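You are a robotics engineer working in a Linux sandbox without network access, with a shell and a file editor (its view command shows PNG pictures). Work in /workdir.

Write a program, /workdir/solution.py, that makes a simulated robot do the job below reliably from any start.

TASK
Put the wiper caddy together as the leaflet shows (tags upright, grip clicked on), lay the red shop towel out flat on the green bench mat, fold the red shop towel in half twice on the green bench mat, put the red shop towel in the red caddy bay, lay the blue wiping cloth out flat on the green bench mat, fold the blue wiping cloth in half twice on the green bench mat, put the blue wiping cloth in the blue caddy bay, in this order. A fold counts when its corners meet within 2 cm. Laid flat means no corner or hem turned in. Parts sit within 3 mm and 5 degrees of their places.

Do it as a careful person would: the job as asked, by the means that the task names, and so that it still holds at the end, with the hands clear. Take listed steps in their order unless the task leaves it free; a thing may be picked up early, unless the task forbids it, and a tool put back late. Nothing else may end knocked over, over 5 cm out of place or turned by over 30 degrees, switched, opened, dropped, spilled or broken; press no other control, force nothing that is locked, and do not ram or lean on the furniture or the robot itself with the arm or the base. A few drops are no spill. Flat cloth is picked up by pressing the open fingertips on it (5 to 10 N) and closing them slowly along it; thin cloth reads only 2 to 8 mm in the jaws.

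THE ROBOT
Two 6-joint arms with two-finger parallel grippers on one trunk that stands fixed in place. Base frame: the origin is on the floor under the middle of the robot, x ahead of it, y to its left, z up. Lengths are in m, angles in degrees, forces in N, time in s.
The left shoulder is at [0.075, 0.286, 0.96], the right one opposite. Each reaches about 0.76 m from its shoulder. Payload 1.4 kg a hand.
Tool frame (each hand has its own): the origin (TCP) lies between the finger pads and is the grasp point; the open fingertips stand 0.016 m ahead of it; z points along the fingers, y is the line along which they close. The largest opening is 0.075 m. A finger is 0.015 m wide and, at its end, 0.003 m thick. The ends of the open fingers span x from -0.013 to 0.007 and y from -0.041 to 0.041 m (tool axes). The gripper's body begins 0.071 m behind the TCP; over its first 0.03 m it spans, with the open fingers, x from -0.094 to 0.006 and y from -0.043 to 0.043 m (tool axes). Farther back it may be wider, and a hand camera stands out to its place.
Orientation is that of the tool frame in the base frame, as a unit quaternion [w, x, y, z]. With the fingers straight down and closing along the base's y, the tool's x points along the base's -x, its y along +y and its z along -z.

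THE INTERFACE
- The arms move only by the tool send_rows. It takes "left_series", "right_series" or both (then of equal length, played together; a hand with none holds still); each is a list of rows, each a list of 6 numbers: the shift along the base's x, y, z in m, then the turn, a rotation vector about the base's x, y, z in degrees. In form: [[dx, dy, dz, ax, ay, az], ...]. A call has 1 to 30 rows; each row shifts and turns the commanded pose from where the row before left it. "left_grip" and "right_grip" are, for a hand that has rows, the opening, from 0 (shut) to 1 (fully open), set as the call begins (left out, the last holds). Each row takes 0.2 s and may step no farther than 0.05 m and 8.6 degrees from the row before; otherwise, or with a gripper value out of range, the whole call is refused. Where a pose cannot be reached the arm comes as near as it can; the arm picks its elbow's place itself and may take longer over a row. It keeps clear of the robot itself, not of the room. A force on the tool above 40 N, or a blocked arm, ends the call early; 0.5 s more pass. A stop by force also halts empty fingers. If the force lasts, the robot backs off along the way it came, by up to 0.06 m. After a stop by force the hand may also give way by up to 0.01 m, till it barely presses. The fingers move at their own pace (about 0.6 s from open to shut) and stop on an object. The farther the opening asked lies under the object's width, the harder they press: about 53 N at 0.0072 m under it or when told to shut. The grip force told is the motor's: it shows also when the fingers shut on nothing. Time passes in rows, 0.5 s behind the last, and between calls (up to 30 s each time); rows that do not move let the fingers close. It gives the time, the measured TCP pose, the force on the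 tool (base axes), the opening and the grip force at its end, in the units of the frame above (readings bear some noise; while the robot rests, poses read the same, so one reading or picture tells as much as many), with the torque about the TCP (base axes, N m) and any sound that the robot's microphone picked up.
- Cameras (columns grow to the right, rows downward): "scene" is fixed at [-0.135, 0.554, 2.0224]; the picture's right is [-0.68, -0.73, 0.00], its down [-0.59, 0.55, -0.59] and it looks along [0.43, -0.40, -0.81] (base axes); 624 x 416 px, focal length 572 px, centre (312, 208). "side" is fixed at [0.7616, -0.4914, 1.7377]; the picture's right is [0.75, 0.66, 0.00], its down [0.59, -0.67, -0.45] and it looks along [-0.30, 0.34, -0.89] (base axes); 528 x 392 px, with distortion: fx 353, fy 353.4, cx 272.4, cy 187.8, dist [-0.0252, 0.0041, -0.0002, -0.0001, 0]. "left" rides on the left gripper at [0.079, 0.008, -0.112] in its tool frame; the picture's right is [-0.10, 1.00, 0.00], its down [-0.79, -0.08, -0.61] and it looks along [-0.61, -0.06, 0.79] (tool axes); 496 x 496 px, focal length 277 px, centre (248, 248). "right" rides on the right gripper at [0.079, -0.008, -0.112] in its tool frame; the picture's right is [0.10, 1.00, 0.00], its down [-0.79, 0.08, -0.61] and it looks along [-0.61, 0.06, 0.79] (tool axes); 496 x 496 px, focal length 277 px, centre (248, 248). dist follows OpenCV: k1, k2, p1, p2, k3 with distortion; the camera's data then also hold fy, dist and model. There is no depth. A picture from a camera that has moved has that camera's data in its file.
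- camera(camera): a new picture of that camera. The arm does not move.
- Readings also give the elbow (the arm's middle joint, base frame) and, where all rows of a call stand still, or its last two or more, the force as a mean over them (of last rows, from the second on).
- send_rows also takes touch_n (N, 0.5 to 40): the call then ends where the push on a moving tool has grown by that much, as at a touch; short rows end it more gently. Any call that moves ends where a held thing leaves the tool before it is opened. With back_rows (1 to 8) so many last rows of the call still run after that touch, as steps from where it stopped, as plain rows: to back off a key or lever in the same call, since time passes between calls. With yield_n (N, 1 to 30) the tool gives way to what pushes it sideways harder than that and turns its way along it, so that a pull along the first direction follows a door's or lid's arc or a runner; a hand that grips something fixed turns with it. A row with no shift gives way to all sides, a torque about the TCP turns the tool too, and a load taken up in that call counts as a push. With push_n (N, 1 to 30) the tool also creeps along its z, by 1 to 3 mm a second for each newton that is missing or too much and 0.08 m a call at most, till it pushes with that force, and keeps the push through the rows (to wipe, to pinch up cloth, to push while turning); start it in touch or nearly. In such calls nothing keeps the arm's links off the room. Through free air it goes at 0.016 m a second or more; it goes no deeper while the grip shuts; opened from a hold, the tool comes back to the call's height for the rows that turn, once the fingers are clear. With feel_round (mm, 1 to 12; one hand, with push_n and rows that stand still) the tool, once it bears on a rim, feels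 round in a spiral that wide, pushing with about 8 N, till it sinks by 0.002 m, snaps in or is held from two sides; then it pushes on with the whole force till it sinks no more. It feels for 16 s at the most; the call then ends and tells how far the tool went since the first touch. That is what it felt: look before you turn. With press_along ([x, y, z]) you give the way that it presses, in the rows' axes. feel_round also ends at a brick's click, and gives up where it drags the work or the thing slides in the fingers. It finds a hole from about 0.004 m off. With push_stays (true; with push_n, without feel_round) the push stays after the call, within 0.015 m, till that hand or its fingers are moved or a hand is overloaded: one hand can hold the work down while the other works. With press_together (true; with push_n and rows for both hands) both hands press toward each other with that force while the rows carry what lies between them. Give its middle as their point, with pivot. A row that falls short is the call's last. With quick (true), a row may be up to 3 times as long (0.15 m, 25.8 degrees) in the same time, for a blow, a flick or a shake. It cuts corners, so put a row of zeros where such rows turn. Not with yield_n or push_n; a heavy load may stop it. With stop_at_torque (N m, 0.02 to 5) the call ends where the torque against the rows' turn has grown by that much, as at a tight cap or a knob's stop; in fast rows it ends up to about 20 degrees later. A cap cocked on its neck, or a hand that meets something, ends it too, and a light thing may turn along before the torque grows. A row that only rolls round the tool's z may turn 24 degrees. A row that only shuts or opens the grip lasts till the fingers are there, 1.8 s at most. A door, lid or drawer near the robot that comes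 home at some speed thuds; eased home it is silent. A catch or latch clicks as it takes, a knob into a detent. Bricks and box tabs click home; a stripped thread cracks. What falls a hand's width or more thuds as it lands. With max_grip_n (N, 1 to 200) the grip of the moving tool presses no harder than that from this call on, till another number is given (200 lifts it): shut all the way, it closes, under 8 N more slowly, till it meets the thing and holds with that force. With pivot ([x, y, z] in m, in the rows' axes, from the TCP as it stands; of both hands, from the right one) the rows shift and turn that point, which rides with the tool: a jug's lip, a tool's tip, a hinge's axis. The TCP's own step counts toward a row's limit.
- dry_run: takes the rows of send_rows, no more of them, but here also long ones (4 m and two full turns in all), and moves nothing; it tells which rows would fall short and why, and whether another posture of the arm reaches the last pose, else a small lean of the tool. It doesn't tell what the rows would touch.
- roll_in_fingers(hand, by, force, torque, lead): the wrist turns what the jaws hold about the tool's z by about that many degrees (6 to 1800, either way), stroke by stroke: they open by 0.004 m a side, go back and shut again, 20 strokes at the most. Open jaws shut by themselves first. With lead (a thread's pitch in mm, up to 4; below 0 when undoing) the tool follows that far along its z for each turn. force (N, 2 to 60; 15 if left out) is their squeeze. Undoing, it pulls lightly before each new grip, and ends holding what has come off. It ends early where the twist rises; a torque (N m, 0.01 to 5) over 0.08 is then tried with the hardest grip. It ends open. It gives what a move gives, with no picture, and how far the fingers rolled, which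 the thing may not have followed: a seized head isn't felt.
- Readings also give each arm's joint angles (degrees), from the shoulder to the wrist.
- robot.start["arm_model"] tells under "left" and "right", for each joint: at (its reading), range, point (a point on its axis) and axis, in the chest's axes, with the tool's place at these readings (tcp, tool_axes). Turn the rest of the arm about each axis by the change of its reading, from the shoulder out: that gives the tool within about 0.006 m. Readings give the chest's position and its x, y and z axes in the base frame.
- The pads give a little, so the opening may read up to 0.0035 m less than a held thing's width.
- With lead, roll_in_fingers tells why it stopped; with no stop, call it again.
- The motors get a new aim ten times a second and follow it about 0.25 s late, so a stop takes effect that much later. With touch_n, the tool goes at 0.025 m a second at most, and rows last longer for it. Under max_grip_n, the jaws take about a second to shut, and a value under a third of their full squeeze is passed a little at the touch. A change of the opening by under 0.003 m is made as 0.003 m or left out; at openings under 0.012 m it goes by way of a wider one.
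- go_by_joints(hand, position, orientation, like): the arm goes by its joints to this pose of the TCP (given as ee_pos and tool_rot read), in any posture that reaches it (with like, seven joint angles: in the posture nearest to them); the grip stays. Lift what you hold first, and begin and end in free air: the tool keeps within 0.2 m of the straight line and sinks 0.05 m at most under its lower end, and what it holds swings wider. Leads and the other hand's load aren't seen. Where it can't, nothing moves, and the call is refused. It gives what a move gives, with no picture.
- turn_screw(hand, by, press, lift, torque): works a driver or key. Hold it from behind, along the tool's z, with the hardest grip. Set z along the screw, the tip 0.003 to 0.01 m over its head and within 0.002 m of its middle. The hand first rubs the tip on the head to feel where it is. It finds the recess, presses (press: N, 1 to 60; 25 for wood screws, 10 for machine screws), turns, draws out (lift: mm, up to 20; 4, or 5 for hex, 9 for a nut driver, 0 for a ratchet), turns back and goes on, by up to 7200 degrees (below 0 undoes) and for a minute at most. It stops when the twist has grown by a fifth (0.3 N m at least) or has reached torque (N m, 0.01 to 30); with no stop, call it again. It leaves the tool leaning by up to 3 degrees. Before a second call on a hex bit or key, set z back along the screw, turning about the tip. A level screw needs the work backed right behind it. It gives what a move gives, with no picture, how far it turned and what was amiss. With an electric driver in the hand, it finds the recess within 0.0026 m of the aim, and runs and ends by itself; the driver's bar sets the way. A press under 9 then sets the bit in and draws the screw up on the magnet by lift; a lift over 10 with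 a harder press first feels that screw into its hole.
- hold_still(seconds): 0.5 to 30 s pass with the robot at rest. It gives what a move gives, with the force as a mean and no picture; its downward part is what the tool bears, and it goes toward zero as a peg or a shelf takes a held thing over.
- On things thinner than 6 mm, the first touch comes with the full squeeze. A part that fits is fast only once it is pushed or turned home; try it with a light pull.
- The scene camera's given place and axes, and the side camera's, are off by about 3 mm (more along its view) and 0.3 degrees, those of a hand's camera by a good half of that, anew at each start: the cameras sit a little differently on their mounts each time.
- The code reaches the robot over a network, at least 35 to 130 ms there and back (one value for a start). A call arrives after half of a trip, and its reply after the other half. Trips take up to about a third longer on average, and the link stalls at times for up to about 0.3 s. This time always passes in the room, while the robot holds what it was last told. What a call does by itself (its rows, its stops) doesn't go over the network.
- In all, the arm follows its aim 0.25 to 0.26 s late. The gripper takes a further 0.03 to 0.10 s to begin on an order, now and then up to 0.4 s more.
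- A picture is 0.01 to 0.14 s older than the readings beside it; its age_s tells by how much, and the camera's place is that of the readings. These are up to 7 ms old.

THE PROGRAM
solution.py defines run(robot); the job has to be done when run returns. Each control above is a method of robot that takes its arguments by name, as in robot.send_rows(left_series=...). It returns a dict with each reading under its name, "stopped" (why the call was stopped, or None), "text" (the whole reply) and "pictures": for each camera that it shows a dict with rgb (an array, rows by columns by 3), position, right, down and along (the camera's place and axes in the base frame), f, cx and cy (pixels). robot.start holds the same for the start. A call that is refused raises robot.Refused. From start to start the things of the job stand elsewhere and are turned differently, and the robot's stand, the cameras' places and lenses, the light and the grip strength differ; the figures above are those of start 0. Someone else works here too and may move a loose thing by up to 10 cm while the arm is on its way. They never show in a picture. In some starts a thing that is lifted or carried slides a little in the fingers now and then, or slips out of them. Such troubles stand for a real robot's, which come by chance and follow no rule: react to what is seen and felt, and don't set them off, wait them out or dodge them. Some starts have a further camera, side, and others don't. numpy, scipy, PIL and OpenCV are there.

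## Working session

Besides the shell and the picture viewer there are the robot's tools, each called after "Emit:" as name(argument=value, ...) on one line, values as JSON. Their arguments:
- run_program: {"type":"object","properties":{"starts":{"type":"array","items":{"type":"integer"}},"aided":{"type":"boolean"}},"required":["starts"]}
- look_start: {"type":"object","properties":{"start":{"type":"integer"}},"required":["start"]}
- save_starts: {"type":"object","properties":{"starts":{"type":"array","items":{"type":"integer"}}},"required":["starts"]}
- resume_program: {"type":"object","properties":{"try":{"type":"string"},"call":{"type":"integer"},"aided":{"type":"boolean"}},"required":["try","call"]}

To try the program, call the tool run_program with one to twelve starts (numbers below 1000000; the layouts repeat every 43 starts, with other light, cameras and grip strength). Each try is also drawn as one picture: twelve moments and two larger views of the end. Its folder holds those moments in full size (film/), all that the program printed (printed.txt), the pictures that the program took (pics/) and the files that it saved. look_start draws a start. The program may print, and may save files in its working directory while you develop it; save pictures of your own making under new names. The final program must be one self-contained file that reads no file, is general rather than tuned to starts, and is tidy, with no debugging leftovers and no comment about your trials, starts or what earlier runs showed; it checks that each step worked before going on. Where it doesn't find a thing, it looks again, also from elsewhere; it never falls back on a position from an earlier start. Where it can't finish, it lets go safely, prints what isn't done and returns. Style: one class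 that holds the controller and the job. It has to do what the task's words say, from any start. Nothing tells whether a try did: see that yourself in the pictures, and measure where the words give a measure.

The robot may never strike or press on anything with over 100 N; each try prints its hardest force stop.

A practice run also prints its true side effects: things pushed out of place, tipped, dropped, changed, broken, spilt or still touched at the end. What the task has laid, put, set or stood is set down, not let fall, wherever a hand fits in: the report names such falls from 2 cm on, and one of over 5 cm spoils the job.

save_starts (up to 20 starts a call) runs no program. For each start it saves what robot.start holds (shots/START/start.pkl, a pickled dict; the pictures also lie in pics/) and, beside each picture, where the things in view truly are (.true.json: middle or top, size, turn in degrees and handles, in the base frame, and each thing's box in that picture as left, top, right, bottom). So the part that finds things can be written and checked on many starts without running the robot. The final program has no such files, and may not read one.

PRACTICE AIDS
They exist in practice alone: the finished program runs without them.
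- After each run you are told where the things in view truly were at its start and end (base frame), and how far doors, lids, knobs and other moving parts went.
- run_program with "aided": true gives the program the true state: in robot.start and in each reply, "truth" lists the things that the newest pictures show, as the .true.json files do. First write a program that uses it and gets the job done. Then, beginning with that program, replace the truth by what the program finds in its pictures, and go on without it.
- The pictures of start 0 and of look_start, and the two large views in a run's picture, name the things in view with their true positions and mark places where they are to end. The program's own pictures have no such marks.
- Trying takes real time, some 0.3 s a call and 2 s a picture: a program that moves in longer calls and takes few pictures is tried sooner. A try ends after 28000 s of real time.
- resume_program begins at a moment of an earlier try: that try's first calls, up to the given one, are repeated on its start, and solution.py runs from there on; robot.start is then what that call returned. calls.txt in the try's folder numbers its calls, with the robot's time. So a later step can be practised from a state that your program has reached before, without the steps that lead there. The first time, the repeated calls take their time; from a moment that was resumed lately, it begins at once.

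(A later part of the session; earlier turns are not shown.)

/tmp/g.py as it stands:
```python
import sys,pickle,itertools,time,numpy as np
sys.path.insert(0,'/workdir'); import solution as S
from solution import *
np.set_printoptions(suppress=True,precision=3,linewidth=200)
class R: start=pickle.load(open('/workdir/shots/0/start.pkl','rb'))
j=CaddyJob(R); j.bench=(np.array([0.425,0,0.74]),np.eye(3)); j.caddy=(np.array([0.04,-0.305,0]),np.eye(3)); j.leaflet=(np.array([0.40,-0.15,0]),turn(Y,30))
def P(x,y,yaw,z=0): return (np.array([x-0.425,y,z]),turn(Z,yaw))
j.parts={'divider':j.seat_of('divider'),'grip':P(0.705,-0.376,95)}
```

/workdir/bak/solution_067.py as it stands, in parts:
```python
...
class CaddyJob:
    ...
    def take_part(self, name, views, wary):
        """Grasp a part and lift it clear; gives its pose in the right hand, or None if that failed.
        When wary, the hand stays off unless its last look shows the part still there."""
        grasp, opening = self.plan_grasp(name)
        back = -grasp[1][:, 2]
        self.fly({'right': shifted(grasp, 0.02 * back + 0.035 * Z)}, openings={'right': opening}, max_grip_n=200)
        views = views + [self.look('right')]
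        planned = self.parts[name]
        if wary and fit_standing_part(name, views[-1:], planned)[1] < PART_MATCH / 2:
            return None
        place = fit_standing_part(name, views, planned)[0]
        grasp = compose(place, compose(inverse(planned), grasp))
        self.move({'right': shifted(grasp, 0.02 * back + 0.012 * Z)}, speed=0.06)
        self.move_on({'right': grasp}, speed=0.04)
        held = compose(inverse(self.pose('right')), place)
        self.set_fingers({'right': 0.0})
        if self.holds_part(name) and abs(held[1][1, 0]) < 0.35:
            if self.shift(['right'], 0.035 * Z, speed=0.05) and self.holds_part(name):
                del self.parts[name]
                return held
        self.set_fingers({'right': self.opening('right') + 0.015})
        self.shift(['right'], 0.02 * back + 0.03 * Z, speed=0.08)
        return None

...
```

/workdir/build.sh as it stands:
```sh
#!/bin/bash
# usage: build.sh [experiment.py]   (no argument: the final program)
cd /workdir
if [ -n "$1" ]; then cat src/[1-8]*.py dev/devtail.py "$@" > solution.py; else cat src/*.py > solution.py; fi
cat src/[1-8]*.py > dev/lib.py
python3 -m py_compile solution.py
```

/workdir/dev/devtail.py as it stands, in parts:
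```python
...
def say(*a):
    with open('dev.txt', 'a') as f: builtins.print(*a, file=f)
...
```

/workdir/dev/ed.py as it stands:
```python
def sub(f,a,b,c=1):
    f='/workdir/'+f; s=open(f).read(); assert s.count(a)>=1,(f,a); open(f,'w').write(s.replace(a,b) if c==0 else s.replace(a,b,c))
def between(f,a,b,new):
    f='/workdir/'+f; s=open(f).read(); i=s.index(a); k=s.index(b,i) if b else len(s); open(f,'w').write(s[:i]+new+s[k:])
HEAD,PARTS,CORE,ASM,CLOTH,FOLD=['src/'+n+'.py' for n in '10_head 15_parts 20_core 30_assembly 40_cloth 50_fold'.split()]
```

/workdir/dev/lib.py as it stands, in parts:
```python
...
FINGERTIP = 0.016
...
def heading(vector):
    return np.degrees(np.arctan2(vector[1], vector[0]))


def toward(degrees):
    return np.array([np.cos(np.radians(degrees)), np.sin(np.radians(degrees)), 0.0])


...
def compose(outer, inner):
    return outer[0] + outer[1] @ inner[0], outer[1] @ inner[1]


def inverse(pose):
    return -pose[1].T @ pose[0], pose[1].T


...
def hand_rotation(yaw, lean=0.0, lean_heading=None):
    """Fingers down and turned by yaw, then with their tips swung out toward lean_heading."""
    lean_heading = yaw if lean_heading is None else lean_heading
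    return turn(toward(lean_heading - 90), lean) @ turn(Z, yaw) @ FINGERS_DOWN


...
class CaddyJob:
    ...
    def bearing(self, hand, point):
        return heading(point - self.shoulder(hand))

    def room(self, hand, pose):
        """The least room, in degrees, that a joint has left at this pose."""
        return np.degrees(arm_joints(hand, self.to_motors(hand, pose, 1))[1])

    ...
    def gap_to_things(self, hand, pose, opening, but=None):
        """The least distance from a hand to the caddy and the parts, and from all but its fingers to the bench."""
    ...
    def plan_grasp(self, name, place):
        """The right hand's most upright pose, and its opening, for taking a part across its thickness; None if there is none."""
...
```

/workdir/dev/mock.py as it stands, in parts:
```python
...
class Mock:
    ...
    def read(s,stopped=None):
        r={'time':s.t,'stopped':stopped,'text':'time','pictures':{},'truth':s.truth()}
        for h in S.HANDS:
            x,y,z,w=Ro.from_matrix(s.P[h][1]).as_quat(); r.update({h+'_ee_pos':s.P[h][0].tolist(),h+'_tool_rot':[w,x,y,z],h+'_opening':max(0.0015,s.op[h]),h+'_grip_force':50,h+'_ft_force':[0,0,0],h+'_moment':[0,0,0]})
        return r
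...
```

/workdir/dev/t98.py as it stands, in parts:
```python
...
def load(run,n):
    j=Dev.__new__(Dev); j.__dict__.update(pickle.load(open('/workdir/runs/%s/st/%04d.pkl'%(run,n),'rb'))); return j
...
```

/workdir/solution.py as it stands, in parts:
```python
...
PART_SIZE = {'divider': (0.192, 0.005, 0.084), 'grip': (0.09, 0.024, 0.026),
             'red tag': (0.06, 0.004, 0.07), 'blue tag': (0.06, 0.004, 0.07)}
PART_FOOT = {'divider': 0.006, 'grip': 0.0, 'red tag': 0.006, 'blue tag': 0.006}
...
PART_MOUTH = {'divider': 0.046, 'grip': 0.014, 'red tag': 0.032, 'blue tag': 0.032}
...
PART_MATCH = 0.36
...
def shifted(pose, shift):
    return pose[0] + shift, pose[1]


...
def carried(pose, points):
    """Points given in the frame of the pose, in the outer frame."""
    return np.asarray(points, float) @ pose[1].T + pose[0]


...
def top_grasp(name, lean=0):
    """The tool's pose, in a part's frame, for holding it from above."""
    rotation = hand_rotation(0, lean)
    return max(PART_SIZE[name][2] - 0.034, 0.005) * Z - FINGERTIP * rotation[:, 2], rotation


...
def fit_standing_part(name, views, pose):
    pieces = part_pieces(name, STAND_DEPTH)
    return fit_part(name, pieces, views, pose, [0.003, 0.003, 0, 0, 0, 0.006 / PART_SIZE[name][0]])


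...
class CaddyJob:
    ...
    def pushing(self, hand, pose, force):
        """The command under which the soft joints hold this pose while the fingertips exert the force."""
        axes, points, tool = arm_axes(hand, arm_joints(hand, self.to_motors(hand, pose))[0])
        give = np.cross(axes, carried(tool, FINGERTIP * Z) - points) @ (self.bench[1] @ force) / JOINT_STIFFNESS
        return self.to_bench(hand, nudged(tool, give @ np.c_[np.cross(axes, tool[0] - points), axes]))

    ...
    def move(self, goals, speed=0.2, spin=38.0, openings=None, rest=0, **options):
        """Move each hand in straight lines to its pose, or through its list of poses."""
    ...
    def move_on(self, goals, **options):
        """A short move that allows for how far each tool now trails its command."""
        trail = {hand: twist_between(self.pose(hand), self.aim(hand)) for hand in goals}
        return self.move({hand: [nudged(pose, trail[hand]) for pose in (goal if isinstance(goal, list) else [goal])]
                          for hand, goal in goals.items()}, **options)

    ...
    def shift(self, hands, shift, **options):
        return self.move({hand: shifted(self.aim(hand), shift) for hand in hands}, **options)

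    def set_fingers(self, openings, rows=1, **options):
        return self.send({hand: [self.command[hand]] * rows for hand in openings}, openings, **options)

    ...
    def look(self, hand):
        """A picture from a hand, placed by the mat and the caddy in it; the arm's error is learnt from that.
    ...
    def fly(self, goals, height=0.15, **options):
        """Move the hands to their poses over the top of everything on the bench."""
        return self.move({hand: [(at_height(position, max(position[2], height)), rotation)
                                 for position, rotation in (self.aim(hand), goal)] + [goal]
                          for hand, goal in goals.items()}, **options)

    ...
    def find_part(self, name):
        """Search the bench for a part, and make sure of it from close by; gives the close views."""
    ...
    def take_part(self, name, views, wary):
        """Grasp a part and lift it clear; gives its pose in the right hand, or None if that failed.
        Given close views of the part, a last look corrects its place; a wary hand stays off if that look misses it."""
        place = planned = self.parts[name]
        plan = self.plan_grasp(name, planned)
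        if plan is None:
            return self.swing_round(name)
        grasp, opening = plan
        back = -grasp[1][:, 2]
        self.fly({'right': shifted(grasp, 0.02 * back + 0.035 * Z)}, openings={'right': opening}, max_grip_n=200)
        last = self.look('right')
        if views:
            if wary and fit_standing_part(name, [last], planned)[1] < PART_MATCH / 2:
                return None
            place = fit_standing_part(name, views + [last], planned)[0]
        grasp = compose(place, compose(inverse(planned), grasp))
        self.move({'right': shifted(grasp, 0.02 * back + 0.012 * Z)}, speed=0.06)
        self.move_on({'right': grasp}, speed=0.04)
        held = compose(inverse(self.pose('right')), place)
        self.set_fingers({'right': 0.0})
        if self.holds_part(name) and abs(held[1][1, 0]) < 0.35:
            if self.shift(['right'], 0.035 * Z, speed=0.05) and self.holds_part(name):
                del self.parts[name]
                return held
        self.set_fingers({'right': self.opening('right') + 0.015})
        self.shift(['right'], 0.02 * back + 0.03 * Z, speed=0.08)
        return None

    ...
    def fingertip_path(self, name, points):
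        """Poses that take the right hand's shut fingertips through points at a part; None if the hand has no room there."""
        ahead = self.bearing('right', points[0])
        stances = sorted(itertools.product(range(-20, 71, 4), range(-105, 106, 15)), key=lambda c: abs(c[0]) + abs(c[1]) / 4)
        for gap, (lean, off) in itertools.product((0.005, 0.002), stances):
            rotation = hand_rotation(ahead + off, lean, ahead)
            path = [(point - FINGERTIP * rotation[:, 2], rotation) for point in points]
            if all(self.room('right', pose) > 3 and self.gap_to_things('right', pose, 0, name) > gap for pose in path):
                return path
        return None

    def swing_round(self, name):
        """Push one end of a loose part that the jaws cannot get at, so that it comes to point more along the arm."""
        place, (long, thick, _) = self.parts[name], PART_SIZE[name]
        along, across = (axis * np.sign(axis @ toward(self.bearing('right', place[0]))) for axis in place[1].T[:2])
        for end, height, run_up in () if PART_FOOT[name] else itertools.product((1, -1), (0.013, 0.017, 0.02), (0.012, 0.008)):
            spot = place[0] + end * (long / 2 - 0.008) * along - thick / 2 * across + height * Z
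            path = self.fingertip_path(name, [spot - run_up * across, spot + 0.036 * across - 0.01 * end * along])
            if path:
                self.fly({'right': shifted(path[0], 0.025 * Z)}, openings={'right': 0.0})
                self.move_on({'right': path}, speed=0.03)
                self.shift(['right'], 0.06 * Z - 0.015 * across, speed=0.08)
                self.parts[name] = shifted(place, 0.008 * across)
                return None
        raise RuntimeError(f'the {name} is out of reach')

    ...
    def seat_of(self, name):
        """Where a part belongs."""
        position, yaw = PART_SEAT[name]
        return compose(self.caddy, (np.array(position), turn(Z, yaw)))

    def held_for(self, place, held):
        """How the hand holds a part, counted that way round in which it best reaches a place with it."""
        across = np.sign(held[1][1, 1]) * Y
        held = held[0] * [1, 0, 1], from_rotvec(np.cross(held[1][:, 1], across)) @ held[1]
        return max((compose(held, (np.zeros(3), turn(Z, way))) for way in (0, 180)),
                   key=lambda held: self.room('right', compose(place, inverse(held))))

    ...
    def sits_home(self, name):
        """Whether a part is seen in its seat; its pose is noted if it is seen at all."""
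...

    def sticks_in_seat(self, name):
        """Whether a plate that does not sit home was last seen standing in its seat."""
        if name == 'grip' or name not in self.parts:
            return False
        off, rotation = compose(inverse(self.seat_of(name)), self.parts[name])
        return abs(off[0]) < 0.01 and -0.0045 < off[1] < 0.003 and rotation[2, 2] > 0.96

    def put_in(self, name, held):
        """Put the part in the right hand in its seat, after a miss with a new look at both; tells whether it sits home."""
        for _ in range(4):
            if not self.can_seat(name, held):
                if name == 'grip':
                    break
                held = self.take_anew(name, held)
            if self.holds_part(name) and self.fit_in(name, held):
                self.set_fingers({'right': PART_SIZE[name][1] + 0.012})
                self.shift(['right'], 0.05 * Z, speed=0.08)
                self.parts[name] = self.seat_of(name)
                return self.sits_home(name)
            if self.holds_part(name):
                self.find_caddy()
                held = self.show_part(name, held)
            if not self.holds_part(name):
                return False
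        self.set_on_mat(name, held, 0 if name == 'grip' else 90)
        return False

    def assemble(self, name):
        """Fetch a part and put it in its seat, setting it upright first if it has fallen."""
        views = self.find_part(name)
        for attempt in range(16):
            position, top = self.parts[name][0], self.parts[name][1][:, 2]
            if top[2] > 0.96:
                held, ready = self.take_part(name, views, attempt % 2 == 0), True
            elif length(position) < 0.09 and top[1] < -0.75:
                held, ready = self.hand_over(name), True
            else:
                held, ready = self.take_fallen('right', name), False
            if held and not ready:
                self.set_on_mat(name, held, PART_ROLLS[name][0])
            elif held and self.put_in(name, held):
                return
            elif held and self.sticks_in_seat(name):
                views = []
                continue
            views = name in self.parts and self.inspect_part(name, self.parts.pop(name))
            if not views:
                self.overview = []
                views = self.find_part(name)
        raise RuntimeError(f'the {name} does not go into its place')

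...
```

```bash
cd /workdir; cat > /tmp/g4.py <<'E'
exec(open('/tmp/g.py').read())
k=int(sys.argv[1]); j.__dict__.update(pickle.load(open(['/workdir/runs/069_start42/st/0084.pkl','/workdir/runs/069_start85/st/0067.pkl'][k],'rb')))
j.parts['blue tag']=P(0.616,-0.474,14,0.006); j.parts['red tag']=P(0.522,-0.494,6,0.006)
place=j.parts['grip']; print(place[0],j.caddy[0],heading(j.caddy[1][:,0]),j.leaflet[0]); ahead=j.bearing('right',place[0])
along, across = (axis * np.sign(axis @ toward(ahead)) for axis in place[1].T[:2]); t=time.time()
for nm,pts in [('side .015',[(0.037,-0.023,0.015),(0.027,0.024,0.015)]),('side .019',[(0.037,-0.022,0.019),(0.027,0.024,0.019)]),('endface in',[(0.057,0,0.013),(0.0,0.03,0.013)]),('other endface',[(-0.056,0.004,0.019),(-0.005,0.004,0.019)])]:
    ok=[]
    for lean,off,side in itertools.product(range(32,71,4),range(-105,106,15),(-30,-15,0,15,30)):
        R=hand_rotation(ahead+off,lean,ahead+side); path=[(place[0]+a*along+b*across+c*Z-FINGERTIP*R[:,2],R) for a,b,c in pts]
        if all(j.room('right',p)>3 for p in path):
            ok.append((round(float(min(j.gap_to_things('right',p,0,'grip') for p in path)),4),lean,off,side))
    print(nm,len(ok),sorted(ok)[::-1][:7],round(time.time()-t))
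for p in [(0.718,-0.378,125),(0.716,-0.378,115)]:
    r=j.plan_grasp('grip',P(*p)); print(p,r and (compose(inverse(P(*p)),r[0])[1][:,1],r[0][1][:,2],r[0][0],r[1]))
E
python3 /tmp/g4.py 1 > /tmp/o1 & python3 /tmp/g4.py 0; wait; cat /tmp/o1
```

```text
[ 0.284 -0.376  0.   ] [ 0.042 -0.305  0.   ] 0.033781704501215745 [ 0.298 -0.05   0.001]
side .015 342 [(0.0035, 48, 90, 30), (0.0023, 48, -45, 0), (0.001, 52, -45, 0), (0.0009, 56, -15, 0), (0.0002, 44, 90, 15), (-0.0001, 48, 90, 15), (-0.0003, 44, 105, 15)] 2
side .019 343 [(0.0059, 48, 90, 30), (0.0037, 44, 90, 15), (0.0029, 48, -45, 0), (0.002, 52, -45, 0), (0.0012, 60, -15, 0), (0.0009, 56, -30, 15), (0.0007, 52, -30, 0)] 4
endface in 339 [(0.0054, 52, -30, -15), (0.0031, 56, -15, -15), (0.002, 40, 105, 15), (0.0017, 44, 90, 15), (0.0014, 48, -60, -15), (0.0008, 48, -45, 0), (0.0006, 56, -45, -30)] 6
other endface 508 [(0.0076, 44, 0, 0), (0.0074, 48, 0, -15), (0.007, 44, 15, 0), (0.0054, 32, -105, -15), (0.0047, 36, -105, -30), (0.0039, 48, 0, 0), (0.0038, 52, 0, -15)] 8
(0.718, -0.378, 125) (array([ 0.668, -0.741,  0.07 ]), array([ 0.735, -0.122, -0.668]), array([ 0.286, -0.377,  0.021]), np.float64(0.06699999999999998))
(0.716, -0.378, 115) (array([ 0.807, -0.586, -0.07 ]), array([ 0.672, -0.182, -0.718]), array([ 0.278, -0.363,  0.021]), np.float64(0.07099999999999998))
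[ 0.285 -0.377 -0.001] [ 0.042 -0.304  0.   ] -0.04796399939262408 [ 0.298 -0.05   0.001]
side .015 346 [(0.0028, 48, -45, 0), (0.0025, 48, 90, 30), (0.0014, 52, -45, 0), (0.0006, 52, -30, 0), (0.0, 44, 105, 30), (-0.0002, 56, -15, 0), (-0.0003, 44, 90, 15)] 2
side .019 346 [(0.0061, 48, 90, 30), (0.0031, 44, 90, 15), (0.0029, 48, -45, 0), (0.0024, 52, -45, 0), (0.0016, 52, -30, 0), (0.001, 44, 105, 30), (0.0007, 56, -30, 15)] 4
endface in 343 [(0.0076, 52, -15, -15), (0.0044, 52, -30, -15), (0.0027, 56, -15, -15), (0.0014, 48, -60, -15), (0.001, 40, 105, 15), (0.0007, 44, 90, 15), (0.0003, 48, -45, 0)] 6
other endface 517 [(0.0078, 44, 0, 0), (0.0075, 48, 0, -15), (0.0065, 44, 15, 0), (0.006, 32, -105, -15), (0.0044, 48, 0, 0), (0.004, 52, -15, -30), (0.0039, 52, 0, -15)] 8
(0.718, -0.378, 125) (array([ 0.668, -0.741,  0.07 ]), array([ 0.735, -0.122, -0.668]), array([ 0.286, -0.377,  0.021]), np.float64(0.06699999999999998))
(0.716, -0.378, 115) (array([ 0.668, -0.741, -0.07 ]), array([ 0.666, -0.333, -0.668]), array([ 0.284, -0.375,  0.027]), np.float64(0.06299999999999997))
```

```bash
cd /workdir; cat > /tmp/e.py <<'E'
from ed import *
between(ASM,"        stances = sorted(itertools.product(range(-20, 71, 4)","    def swing_round(",
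'''        stances = itertools.product(range(-21, 70, 3), range(-105, 106, 15), (0, 15, -15, 30, -30))
        widest, best = 0.0015, None
        for lean, off, aside in sorted(stances, key=lambda c: abs(c[0]) + abs(c[1]) / 4 + abs(c[2]) / 2):
            rotation = hand_rotation(ahead + off, lean, ahead + aside)
            path = [(point - FINGERTIP * rotation[:, 2], rotation) for point in points]
            if widest < 0.005 and all(self.room('right', pose) > 3 for pose in path):
                gap = min(self.gap_to_things('right', pose, 0, name) for pose in path)
                if gap > widest:
                    widest, best = gap, path
                    say('SLIDE', name, lean, off, aside, round(gap, 4), points)
        return best

''')
between(ASM,"        place, (long, thick, _) = self.parts[name]","            if path:\n                self.fly({'right': shifted(path[0], 0.025",
'''        for other in [other for other in PART_SIZE if other not in self.parts]:
            self.find_part(other)
        place, size = self.parts[name], PART_SIZE[name]
        along, across = (axis * np.sign(axis @ toward(self.bearing('right', place[0]))) for axis in place[1].T[:2])
        for end, height in () if PART_FOOT[name] else itertools.product((1, -1), (0.016, 0.02)):
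            spot = place[0] + end * (size[0] / 2 - 0.008) * along - size[1] / 2 * across + height * Z
            path = self.fingertip_path(name, [spot - 0.011 * across, spot + 0.044 * across - 0.014 * end * along])
''')
between(ASM,"        Given close views of the part, a last look","        grasp = compose(place, compose(inverse(planned), grasp))",
'''        When wary, the hand stays off unless its last look shows the part still there."""
        planned = self.parts[name]
        plan = self.plan_grasp(name, planned)
        if plan is None:
            return self.swing_round(name)
        grasp, opening = plan
        back = -grasp[1][:, 2]
        self.fly({'right': shifted(grasp, 0.02 * back + 0.035 * Z)}, openings={'right': opening}, max_grip_n=200)
        views = views + [self.look('right')]
        if wary and fit_standing_part(name, views[-1:], planned)[1] < PART_MATCH / 2:
            return None
        place = fit_standing_part(name, views, planned)[0]
''')
sub(ASM,'''            elif held and self.sticks_in_seat(name):
                views = []
                continue
''','')
between(ASM,"    def sticks_in_seat(","    def put_in(self",
'''    def push_down(self, name):
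        """If a plate was seen to stick partway into its seat, take it by its top and push it on; tells whether that was done."""
        if name == 'grip' or name not in self.parts:
            return False
        seat = self.seat_of(name)
        off, rotation = compose(inverse(seat), self.parts[name])
        if not (abs(off[0]) < 0.01 and -0.0045 < off[1] < 0.003 and off[2] < PART_MOUTH[name] - 0.005 and rotation[2, 2] > 0.96):
            return False
        tool = partial(self.seating_pose, name, self.held_for(seat, inverse(shifted(top_grasp(name, 12), 0.019 * Z))), 0, 0)
        self.fly({'right': tool(off[2] + 0.028)}, openings={'right': PART_SIZE[name][1] + 0.016})
        self.move_on({'right': tool(off[2])}, speed=0.04)
        trail = self.trail('right')
        self.set_fingers({'right': 0.0})
        self.move({'right': shifted(self.pushing('right', tool(0), -6 * Z), trail)}, speed=0.03)
        self.move({'right': shifted(tool(0), trail)}, openings={'right': PART_SIZE[name][1] + 0.016}, rest=1)
        self.shift(['right'], 0.05 * Z, speed=0.08)
        return True

''')
sub(ASM,"                return self.sits_home(name)\n","                return self.sits_home(name) or (self.push_down(name) and self.sits_home(name))\n")
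E
cd dev; PYTHONPATH=.:$PYTHONPATH python3 /tmp/e.py; cd ..; python3 dev/strip.py; cp solution.py bak/solution_071.py
cat > /tmp/g5.py <<'E'
exec(open('/tmp/g.py').read())
j.__dict__.update(pickle.load(open('/workdir/runs/069_start42/st/0084.pkl','rb')))
j.parts['blue tag']=P(0.616,-0.474,14,0.006); j.parts['red tag']=P(0.522,-0.494,6,0.006)
j.fly=j.shift=j.set_fingers=lambda *a,**k:None
def mv(g,**k):
    p=g['right'] if isinstance(g['right'],list) else [g['right']]
    print([carried(x,FINGERTIP*Z) for x in p],p[0][1][:,2],[round(float(j.gap_to_things('right',x,0.0 if NM=='grip' else 0.02,NM)),4) for x in p],[round(j.room('right',x)) for x in p])
j.move_on=j.move=mv; NM='grip'
for x in (0.707,0.704):
    j.parts['grip']=P(x,-0.375,94); t=time.time()
    try: j.swing_round('grip')
    except RuntimeError as e: print(e)
    print(time.time()-t)
for NM in ('red tag','blue tag','divider'):
    j.parts[NM]=shifted(j.seat_of(NM),0.008*Z); print(NM,j.push_down(NM))
E
python3 /tmp/g5.py; sed -i "s/> 250/> 270/" exp/t070.py; ./build.sh exp/t070.py
```

```text
unused globals []
unused attrs {'__init__'} unknown attrs set()
work unused set() unknown {'trouble'}
2249 lines; longest 150 ; over 135: 13
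[array([ 0.262, -0.414,  0.016]), array([ 0.316, -0.396,  0.016])] [ 0.702  0.245 -0.669] [0.0037, 0.0022] [32, 9]
2.5301804542541504
[array([ 0.259, -0.414,  0.016]), array([ 0.313, -0.396,  0.016])] [ 0.667  0.049 -0.743] [0.002, 0.0048] [30, 5]
3.8045530319213867
[array([-0.057, -0.202,  0.067])] [ 0.208  0.    -0.978] [0.0148] [54]
[array([-0.045, -0.184,  0.029])] [ 0.177 -0.01  -0.984] [0.0009] [57]
[array([-0.037, -0.182,  0.039])] [ 0.208  0.    -0.978] [0.0055] [57]
red tag True
[array([ 0.142, -0.202,  0.067])] [ 0.208  0.    -0.978] [0.0148] [-3]
[array([ 0.152, -0.183,  0.015])] [ 0.157 -0.009 -0.988] [-0.0015] [-16]
[array([ 0.162, -0.182,  0.039])] [ 0.208  0.    -0.978] [0.0055] [-16]
blue tag True
[array([ 0.042, -0.305,  0.081])] [ 0.    -0.208 -0.978] [0.0908] [29]
[array([ 0.055, -0.285,  0.038])] [-0.034 -0.211 -0.977] [0.0694] [30]
[array([ 0.062, -0.285,  0.053])] [ 0.    -0.208 -0.978] [0.0722] [30]
divider True
```

```bash
cd /workdir; ls; cat build.sh; cat exp/t070.py; grep -n "def push_down" -A45 src/*.py
```

```text
__pycache__
bak
build.sh
dev
exp
pics
runs
shots
solution.py
src
start0
tools
v
#!/bin/bash
# usage: build.sh [experiment.py]   (no argument: the final program)
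cd /workdir
if [ -n "$1" ]; then cat src/[1-8]*.py dev/devtail.py "$@" > solution.py; else cat src/*.py > solution.py; fi
cat src/[1-8]*.py > dev/lib.py
python3 -m py_compile solution.py


def run(robot):
    n = int(os.getcwd().split('start')[-1]) if 'start' in os.getcwd() else 0
    j = Dev(robot)
    def mark(self, name=''):
        if self.reading['time'] > 270: raise RuntimeError('cap')
    Dev.mark = mark
    try:
        if n == 40:
            j.bench = (np.array([0.425, 0, 0.74]), np.eye(3))
            survey = {hand: j.within_reach(hand, (np.array([-0.13, 0.13 * SIDE[hand], 0.33]), hand_rotation(-20 * SIDE[hand])), 4.0) for hand in HANDS}
            for pitch in (62, 72):
                j.move(survey)
                q = np.array([24, 60, 36, pitch, 74, -53.]); goal = arm_axes('right', np.radians(q))[2]
                j.move({'right': j.to_bench('right', goal)})
                for k in range(5):
                    j.send({'right': [shifted(j.command['right'], np.array([0.018, 0.008, -0.006]))]})
                    print('out', j.reading['right_joint angles'])
                j.bend_elbow = lambda hand: None
                for k in range(4):
                    if k == 2: del j.bend_elbow
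                    print(k, j.move(survey), j.read_pose('right')[0], j.command['right'][0], j.reading['right_joint angles'])
            j.move({'right': j.to_bench('right', goal)}); j.bend_elbow('right'); print('direct', j.read_pose('right')[0], j.command['right'][0], j.reading['right_joint angles'])
            print(j.move(survey), j.read_pose('right')[0])
            return
        j.calibrate()
        names = ['divider', 'grip'] if n % 43 == 42 else [['red tag'], ['blue tag'], ['divider']][n % 3]
        if n > 400:
            def once(name):
                CaddyJob.sits_home(j, name); del j.sits_home; print('forced miss', j.reading['time']); return False
            j.sits_home = once
        for name in names:
            j.assemble(name); print(name, 'home', j.reading['time'])
    except Exception:
        print(traceback.format_exc()[-500:])
src/30_assembly.py:399:    def push_down(self, name):
src/30_assembly.py-400-        """If a plate was seen to stick partway into its seat, take it by its top and push it on; tells whether that was done."""
src/30_assembly.py-401-        if name == 'grip' or name not in self.parts:
src/30_assembly.py-402-            return False
src/30_assembly.py-403-        seat = self.seat_of(name)
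src/30_assembly.py-404-        off, rotation = compose(inverse(seat), self.parts[name])
src/30_assembly.py-405-        if not (abs(off[0]) < 0.01 and -0.0045 < off[1] < 0.003 and off[2] < PART_MOUTH[name] - 0.005 and rotation[2, 2] > 0.96):
src/30_assembly.py-406-            return False
src/30_assembly.py-407-        tool = partial(self.seating_pose, name, self.held_for(seat, inverse(shifted(top_grasp(name, 12), 0.019 * Z))), 0, 0)
src/30_assembly.py-408-        self.fly({'right': tool(off[2] + 0.028)}, openings={'right': PART_SIZE[name][1] + 0.016})
src/30_assembly.py-409-        self.move_on({'right': tool(off[2])}, speed=0.04)
src/30_assembly.py-410-        trail = self.trail('right')
src/30_assembly.py-411-        self.set_fingers({'right': 0.0})
src/30_assembly.py-412-        self.move({'right': shifted(self.pushing('right', tool(0), -6 * Z), trail)}, speed=0.03)
src/30_assembly.py-413-        self.move({'right': shifted(tool(0), trail)}, openings={'right': PART_SIZE[name][1] + 0.016}, rest=1)
src/30_assembly.py-414-        self.shift(['right'], 0.05 * Z, speed=0.08)
src/30_assembly.py-415-        return True
src/30_assembly.py-416-
src/30_assembly.py-417-    def put_in(self, name, held):
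src/30_assembly.py-418-        """Put the part in the right hand in its seat, after a miss with a new look at both; tells whether it sits home."""
src/30_assembly.py-419-        for _ in range(4):
src/30_assembly.py-420-            if not self.can_seat(name, held):
src/30_assembly.py-421-                if name == 'grip':
src/30_assembly.py-422-                    break
src/30_assembly.py-423-                held = self.take_anew(name, held)
src/30_assembly.py-424-            if self.holds_part(name) and self.fit_in(name, held):
src/30_assembly.py-425-                self.set_fingers({'right': PART_SIZE[name][1] + 0.012})
src/30_assembly.py-426-                self.shift(['right'], 0.05 * Z, speed=0.08)
src/30_assembly.py-427-                self.parts[name] = self.seat_of(name)
src/30_assembly.py-428-                return self.sits_home(name) or (self.push_down(name) and self.sits_home(name))
src/30_assembly.py-429-            if self.holds_part(name):
src/30_assembly.py-430-                self.find_caddy()
src/30_assembly.py-431-                held = self.show_part(name, held)
src/30_assembly.py-432-            if not self.holds_part(name):
src/30_assembly.py-433-                return False
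src/30_assembly.py-434-        self.set_on_mat(name, held, 0 if name == 'grip' else 90)
src/30_assembly.py-435-        return False
src/30_assembly.py-436-
src/30_assembly.py-437-    def assemble(self, name):
src/30_assembly.py-438-        """Fetch a part and put it in its seat, setting it upright first if it has fallen."""
src/30_assembly.py-439-        views = self.find_part(name)
src/30_assembly.py-440-        for attempt in range(16):
src/30_assembly.py-441-            self.mark('found')
src/30_assembly.py-442-            position, top = self.parts[name][0], self.parts[name][1][:, 2]
src/30_assembly.py-443-            if top[2] > 0.96:
src/30_assembly.py-444-                held, ready = self.take_part(name, views, attempt % 2 == 0), True
```

Emit:
run_program(starts=[42,85,128,420,421,422], aided=true)

```text
start 42: the program ran to its end; ended at 282 s after 156 calls; force stops 0; side effects: none; picture: runs/071_start42/film.png
truly, at the start (base frame, m): divider middle [0.369, -0.479, 0.788], turned 9.0 degrees; red tag middle [0.522, -0.494, 0.781], turned 6.0 degrees; blue tag middle [0.616, -0.474, 0.781], turned 14.0 degrees; carry grip middle [0.705, -0.376, 0.753], turned 95.0 degrees; red shop towel middle [0.356, 0.273, 0.757], its own corners [[0.392, 0.306, 0.741], [0.458, 0.255, 0.746], [0.268, 0.281, 0.741], [0.292, 0.337, 0.748]], 25% lying open; green bench mat top [0.425, 0.0, 0.742], turned -90.0 degrees; red caddy bay top [0.368, -0.305, 0.744], turned -90.0 degrees; blue wiping cloth middle [0.569, 0.321, 0.759], its own corners [[0.507, 0.315, 0.741], [0.55, 0.232, 0.741], [0.566, 0.229, 0.788], [0.563, 0.45, 0.741]], 24% lying open; blue caddy bay top [0.562, -0.305, 0.744], turned -90.0 degrees; divider stand middle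 [0.369, -0.479, 0.753], turned 9.0 degrees; first tag stand middle [0.522, -0.494, 0.753], turned 6.0 degrees; wiper caddy middle [0.465, -0.301, 0.765], turned -90.0 degrees; return spring middle [0.435, -0.853, 0.746], turned -90.0 degrees; second tag stand middle [0.616, -0.474, 0.753], turned 14.0 degrees
truly, at the end (base frame, m): divider middle [0.465, -0.305, 0.786], turned -90.0 degrees; red tag middle [0.527, -0.512, 0.781], turned 29.0 degrees; blue tag middle [0.508, -0.067, 0.744], turned 146.0 degrees; carry grip middle [0.644, -0.457, 0.752], turned 52.0 degrees; red shop towel middle [0.356, 0.273, 0.757], its own corners [[0.392, 0.306, 0.741], [0.458, 0.255, 0.746], [0.268, 0.281, 0.741], [0.292, 0.337, 0.748]], 25% lying open; green bench mat top [0.425, 0.0, 0.742], turned -90.0 degrees; red caddy bay top [0.368, -0.305, 0.744], turned -90.0 degrees; blue wiping cloth middle [0.569, 0.321, 0.759], its own corners [[0.507, 0.315, 0.741], [0.55, 0.232, 0.741], [0.566, 0.229, 0.788], [0.563, 0.45, 0.741]], 24% lying open; blue caddy bay top [0.562, -0.305, 0.744], turned -90.0 degrees; second tag stand middle [0.58, -0.532, 0.753], turned 51.0 degrees; first tag stand middle [0.523, -0.514, 0.753], turned 29.0 degrees; wiper caddy middle [0.465, -0.301, 0.765], turned -90.0 degrees; divider stand middle [0.369, -0.475, 0.753], turned 9.0 degrees; leaflet middle [0.818, -0.049, 0.873], turned -91.0 degrees
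divider home 123.6
Traceback (most recent call last):
  File "solution.py", line 2410, in run
    j.assemble(name); print(name, 'home', j.reading['time'])
    ~~~~~~~~~~^^^^^^
  File "solution.py", line 1603, in assemble
    self.mark('found')
    ~~~~~~~~~^^^^^^^^^
  File "solution.py", line 2383, in mark
    if self.reading['time'] > 270: raise RuntimeError('cap')
                                   ^^^^^^^^^^^^^^^^^^^^^^^^^
RuntimeError: cap

start 85: the program ran to its end; ended at 266 s after 135 calls; force stops 0; side effects: none; picture: runs/071_start85/film.png
truly, at the start (base frame, m): divider middle [0.369, -0.479, 0.788], turned 9.0 degrees; red tag middle [0.522, -0.494, 0.781], turned 6.0 degrees; blue tag middle [0.616, -0.474, 0.781], turned 14.0 degrees; carry grip middle [0.705, -0.376, 0.753], turned 95.0 degrees; red shop towel middle [0.356, 0.273, 0.757], its own corners [[0.392, 0.306, 0.741], [0.458, 0.255, 0.746], [0.268, 0.281, 0.741], [0.292, 0.337, 0.748]], 25% lying open; green bench mat top [0.425, 0.0, 0.742], turned -90.0 degrees; red caddy bay top [0.368, -0.305, 0.744], turned -90.0 degrees; blue wiping cloth middle [0.569, 0.321, 0.759], its own corners [[0.507, 0.315, 0.741], [0.55, 0.232, 0.741], [0.566, 0.229, 0.788], [0.563, 0.45, 0.741]], 24% lying open; blue caddy bay top [0.562, -0.305, 0.744], turned -90.0 degrees; divider stand middle [0.369, -0.479, 0.753], turned 9.0 degrees; first tag stand middle [0.522, -0.494, 0.753], turned 6.0 degrees; wiper caddy middle [0.465, -0.301, 0.765], turned -90.0 degrees; second tag stand middle [0.616, -0.474, 0.753], turned 14.0 degrees
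truly, at the end (base frame, m): divider middle [0.465, -0.305, 0.786], turned -90.0 degrees; red tag middle [0.522, -0.494, 0.781], turned 6.0 degrees; blue tag middle [0.616, -0.474, 0.781], turned 14.0 degrees; carry grip middle [0.465, -0.305, 0.827], turned -90.0 degrees; red shop towel middle [0.356, 0.273, 0.757], its own corners [[0.392, 0.306, 0.741], [0.458, 0.255, 0.746], [0.268, 0.281, 0.741], [0.292, 0.337, 0.748]], 25% lying open; green bench mat top [0.425, 0.0, 0.742], turned -90.0 degrees; red caddy bay top [0.368, -0.305, 0.744], turned -90.0 degrees; blue wiping cloth middle [0.569, 0.321, 0.759], its own corners [[0.507, 0.315, 0.741], [0.55, 0.232, 0.741], [0.566, 0.229, 0.788], [0.563, 0.45, 0.741]], 24% lying open; blue caddy bay top [0.562, -0.305, 0.744], turned -90.0 degrees; wiper caddy middle [0.465, -0.301, 0.765], turned -90.0 degrees; divider stand middle [0.369, -0.476, 0.753], turned 9.0 degrees; first tag stand middle [0.522, -0.494, 0.753], turned 6.0 degrees; second tag stand middle [0.616, -0.474, 0.753], turned 14.0 degrees
divider home 97.4
grip home 265.4

start 128: the program ran to its end; ended at 297 s after 158 calls; force stops 0; side effects: none; picture: runs/071_start128/film.png
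truly, at the start (base frame, m): divider middle [0.369, -0.479, 0.788], turned 9.0 degrees; red tag middle [0.522, -0.494, 0.781], turned 6.0 degrees; blue tag middle [0.616, -0.474, 0.781], turned 14.0 degrees; carry grip middle [0.705, -0.376, 0.753], turned 95.0 degrees; red shop towel middle [0.356, 0.273, 0.757], its own corners [[0.392, 0.306, 0.741], [0.458, 0.255, 0.746], [0.268, 0.281, 0.741], [0.292, 0.337, 0.748]], 25% lying open; green bench mat top [0.425, 0.0, 0.742], turned -90.0 degrees; red caddy bay top [0.368, -0.305, 0.744], turned -90.0 degrees; blue wiping cloth middle [0.569, 0.321, 0.759], its own corners [[0.507, 0.315, 0.741], [0.55, 0.232, 0.741], [0.566, 0.229, 0.788], [0.563, 0.45, 0.741]], 24% lying open; blue caddy bay top [0.562, -0.305, 0.744], turned -90.0 degrees; divider stand middle [0.369, -0.479, 0.753], turned 9.0 degrees; first tag stand middle [0.522, -0.494, 0.753], turned 6.0 degrees; wiper caddy middle [0.465, -0.301, 0.765], turned -90.0 degrees
truly, at the end (base frame, m): divider middle [0.465, -0.306, 0.786], turned -90.0 degrees; red tag middle [0.522, -0.494, 0.781], turned 6.0 degrees; blue tag middle [0.616, -0.474, 0.781], turned 14.0 degrees; carry grip middle [0.465, -0.306, 0.827], turned -90.0 degrees; red shop towel middle [0.356, 0.273, 0.757], its own corners [[0.392, 0.306, 0.741], [0.458, 0.255, 0.746], [0.268, 0.281, 0.741], [0.292, 0.337, 0.748]], 25% lying open; green bench mat top [0.425, 0.0, 0.742], turned -90.0 degrees; red caddy bay top [0.368, -0.305, 0.744], turned -90.0 degrees; blue wiping cloth middle [0.569, 0.321, 0.759], its own corners [[0.507, 0.315, 0.741], [0.55, 0.232, 0.741], [0.566, 0.229, 0.788], [0.563, 0.45, 0.741]], 24% lying open; blue caddy bay top [0.562, -0.305, 0.744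], turned -90.0 degrees; wiper caddy middle [0.465, -0.301, 0.765], turned -90.0 degrees; divider stand middle [0.369, -0.477, 0.753], turned 9.0 degrees; first tag stand middle [0.522, -0.494, 0.753], turned 6.0 degrees; second tag stand middle [0.616, -0.474, 0.753], turned 14.0 degrees
divider home 117.8
grip home 297.1

start 420: the program ran to its end; ended at 102 s after 73 calls; force stops 0; side effects: none; picture: runs/071_start420/film.png
truly, at the start (base frame, m): divider middle [0.357, -0.477, 0.788], turned 10.0 degrees; red tag middle [0.526, -0.46, 0.781], turned 15.0 degrees; blue tag middle [0.63, -0.476, 0.781], turned -35.0 degrees; carry grip middle [0.761, -0.215, 0.753], turned -137.0 degrees; red shop towel middle [0.385, 0.289, 0.757], its own corners [[0.419, 0.305, 0.741], [0.476, 0.258, 0.749], [0.305, 0.289, 0.741], [0.35, 0.367, 0.741]], 26% lying open; green bench mat top [0.425, 0.0, 0.742], turned -90.0 degrees; red caddy bay top [0.368, -0.305, 0.744], turned -90.0 degrees; blue wiping cloth middle [0.614, 0.335, 0.757], its own corners [[0.542, 0.321, 0.741], [0.595, 0.242, 0.741], [0.572, 0.234, 0.742], [0.628, 0.473, 0.741]], 30% lying open; blue caddy bay top [0.562, -0.305, 0.744], turned -90.0 degrees; divider stand middle [0.357, -0.477, 0.753], turned 10.0 degrees; first tag stand middle [0.526, -0.46, 0.753], turned 15.0 degrees; wiper caddy middle [0.465, -0.301, 0.765], turned -90.0 degrees; return spring middle [0.435, -0.853, 0.746], turned -90.0 degrees; second tag stand middle [0.63, -0.476, 0.753], turned -35.0 degrees
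truly, at the end (base frame, m): divider middle [0.357, -0.477, 0.788], turned 10.0 degrees; red tag middle [0.365, -0.202, 0.779], turned 0.0 degrees; blue tag middle [0.63, -0.476, 0.781], turned -35.0 degrees; carry grip middle [0.761, -0.215, 0.753], turned -137.0 degrees; red shop towel middle [0.385, 0.289, 0.757], its own corners [[0.419, 0.305, 0.741], [0.476, 0.258, 0.749], [0.305, 0.289, 0.741], [0.35, 0.367, 0.741]], 26% lying open; green bench mat top [0.425, 0.0, 0.742], turned -90.0 degrees; red caddy bay top [0.368, -0.305, 0.744], turned -90.0 degrees; blue wiping cloth middle [0.614, 0.335, 0.757], its own corners [[0.542, 0.321, 0.741], [0.595, 0.242, 0.741], [0.572, 0.234, 0.742], [0.628, 0.473, 0.741]], 30% lying open; blue caddy bay top [0.562, -0.305, 0.744], turned -90.0 degrees; wiper caddy middle [0.465, -0.301, 0.765], turned -90.0 degrees; divider stand middle [0.357, -0.477, 0.753], turned 10.0 degrees; first tag stand middle [0.525, -0.459, 0.753], turned 15.0 degrees; second tag stand middle [0.63, -0.476, 0.753], turned -35.0 degrees
forced miss 85.8
red tag home 101.5

start 421: the program ran to its end; ended at 106 s after 73 calls; force stops 0; side effects: none; picture: runs/071_start421/film.png
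truly, at the start (base frame, m): divider middle [0.35, -0.498, 0.788], turned -11.0 degrees; red tag middle [0.518, -0.467, 0.781], turned 0.0 degrees; blue tag middle [0.725, -0.336, 0.781], turned -3.0 degrees; carry grip middle [0.631, -0.074, 0.753], turned 68.0 degrees; red shop towel middle [0.381, 0.307, 0.755], its own corners [[0.42, 0.311, 0.741], [0.465, 0.24, 0.749], [0.273, 0.306, 0.741], [0.336, 0.396, 0.742]], 28% lying open; green bench mat top [0.425, 0.0, 0.742], turned -90.0 degrees; red caddy bay top [0.368, -0.305, 0.744], turned -90.0 degrees; blue wiping cloth middle [0.608, 0.346, 0.757], its own corners [[0.557, 0.317, 0.741], [0.633, 0.262, 0.741], [0.58, 0.231, 0.763], [0.563, 0.443, 0.741]], 31% lying open; blue caddy bay top [0.562, -0.305, 0.744], turned -90.0 degrees; divider stand middle [0.35, -0.498, 0.753], turned -11.0 degrees; first tag stand middle [0.518, -0.467, 0.753], turned 0.0 degrees; wiper caddy middle [0.465, -0.301, 0.765], turned -90.0 degrees
truly, at the end (base frame, m): divider middle [0.35, -0.498, 0.788], turned -11.0 degrees; red tag middle [0.518, -0.467, 0.781], turned 0.0 degrees; blue tag middle [0.565, -0.203, 0.779], turned 0.0 degrees; carry grip middle [0.631, -0.074, 0.753], turned 68.0 degrees; red shop towel middle [0.381, 0.307, 0.755], its own corners [[0.42, 0.311, 0.741], [0.465, 0.24, 0.749], [0.273, 0.306, 0.741], [0.336, 0.396, 0.742]], 28% lying open; green bench mat top [0.425, 0.0, 0.742], turned -90.0 degrees; red caddy bay top [0.368, -0.305, 0.744], turned -90.0 degrees; blue wiping cloth middle [0.608, 0.346, 0.757], its own corners [[0.557, 0.317, 0.741], [0.633, 0.262, 0.741], [0.58, 0.231, 0.763], [0.563, 0.443, 0.741]], 31% lying open; blue caddy bay top [0.562, -0.305, 0.744], turned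 -90.0 degrees; wiper caddy middle [0.465, -0.301, 0.765], turned -90.0 degrees; second tag stand middle [0.725, -0.335, 0.753], turned -2.0 degrees; first tag stand middle [0.518, -0.467, 0.753], turned 0.0 degrees; divider stand middle [0.35, -0.498, 0.753], turned -11.0 degrees; leaflet middle [0.812, -0.025, 0.873], turned -98.0 degrees
forced miss 89.6
blue tag home 106.2

start 422: the program ran to its end; ended at 113 s after 73 calls; force stops 0; side effects: none; picture: runs/071_start422/film.png
truly, at the start (base frame, m): divider middle [0.357, -0.453, 0.788], turned 2.0 degrees; red tag middle [0.521, -0.451, 0.781], turned 3.0 degrees; blue tag middle [0.616, -0.483, 0.781], turned -2.0 degrees; carry grip middle [0.664, -0.051, 0.753], turned -82.0 degrees; red shop towel middle [0.346, 0.32, 0.755], its own corners [[0.394, 0.326, 0.741], [0.416, 0.24, 0.751], [0.243, 0.346, 0.741], [0.336, 0.415, 0.745]], 27% lying open; green bench mat top [0.425, 0.0, 0.742], turned -90.0 degrees; red caddy bay top [0.368, -0.305, 0.744], turned -90.0 degrees; blue wiping cloth middle [0.632, 0.343, 0.76], its own corners [[0.557, 0.337, 0.741], [0.577, 0.256, 0.745], [0.625, 0.261, 0.741], [0.651, 0.461, 0.744]], 22% lying open; blue caddy bay top [0.562, -0.305, 0.744], turned -90.0 degrees; divider stand middle [0.357, -0.453, 0.753], turned 2.0 degrees; first tag stand middle [0.521, -0.451, 0.753], turned 3.0 degrees; wiper caddy middle [0.465, -0.301, 0.765], turned -90.0 degrees; second tag stand middle [0.616, -0.483, 0.753], turned -2.0 degrees
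truly, at the end (base frame, m): divider middle [0.465, -0.304, 0.786], turned 90.0 degrees; red tag middle [0.521, -0.451, 0.781], turned 3.0 degrees; blue tag middle [0.616, -0.483, 0.781], turned -2.0 degrees; carry grip middle [0.664, -0.051, 0.753], turned -82.0 degrees; red shop towel middle [0.346, 0.32, 0.755], its own corners [[0.394, 0.326, 0.741], [0.416, 0.24, 0.751], [0.243, 0.346, 0.741], [0.336, 0.415, 0.745]], 27% lying open; green bench mat top [0.425, 0.0, 0.742], turned -90.0 degrees; red caddy bay top [0.368, -0.305, 0.744], turned -90.0 degrees; blue wiping cloth middle [0.632, 0.343, 0.76], its own corners [[0.557, 0.337, 0.741], [0.577, 0.256, 0.745], [0.625, 0.261, 0.741], [0.651, 0.461, 0.744]], 22% lying open; blue caddy bay top [0.562, -0.305, 0.744], turned -90.0 degrees; wiper caddy middle [0.465, -0.301, 0.765], turned -90.0 degrees; first tag stand middle [0.521, -0.451, 0.753], turned 3.0 degrees; divider stand middle [0.357, -0.451, 0.753], turned 2.0 degrees; second tag stand middle [0.616, -0.483, 0.753], turned -2.0 degrees; leaflet middle [0.833, -0.114, 0.873], turned -90.0 degrees
forced miss 95.6
divider home 112.7
```

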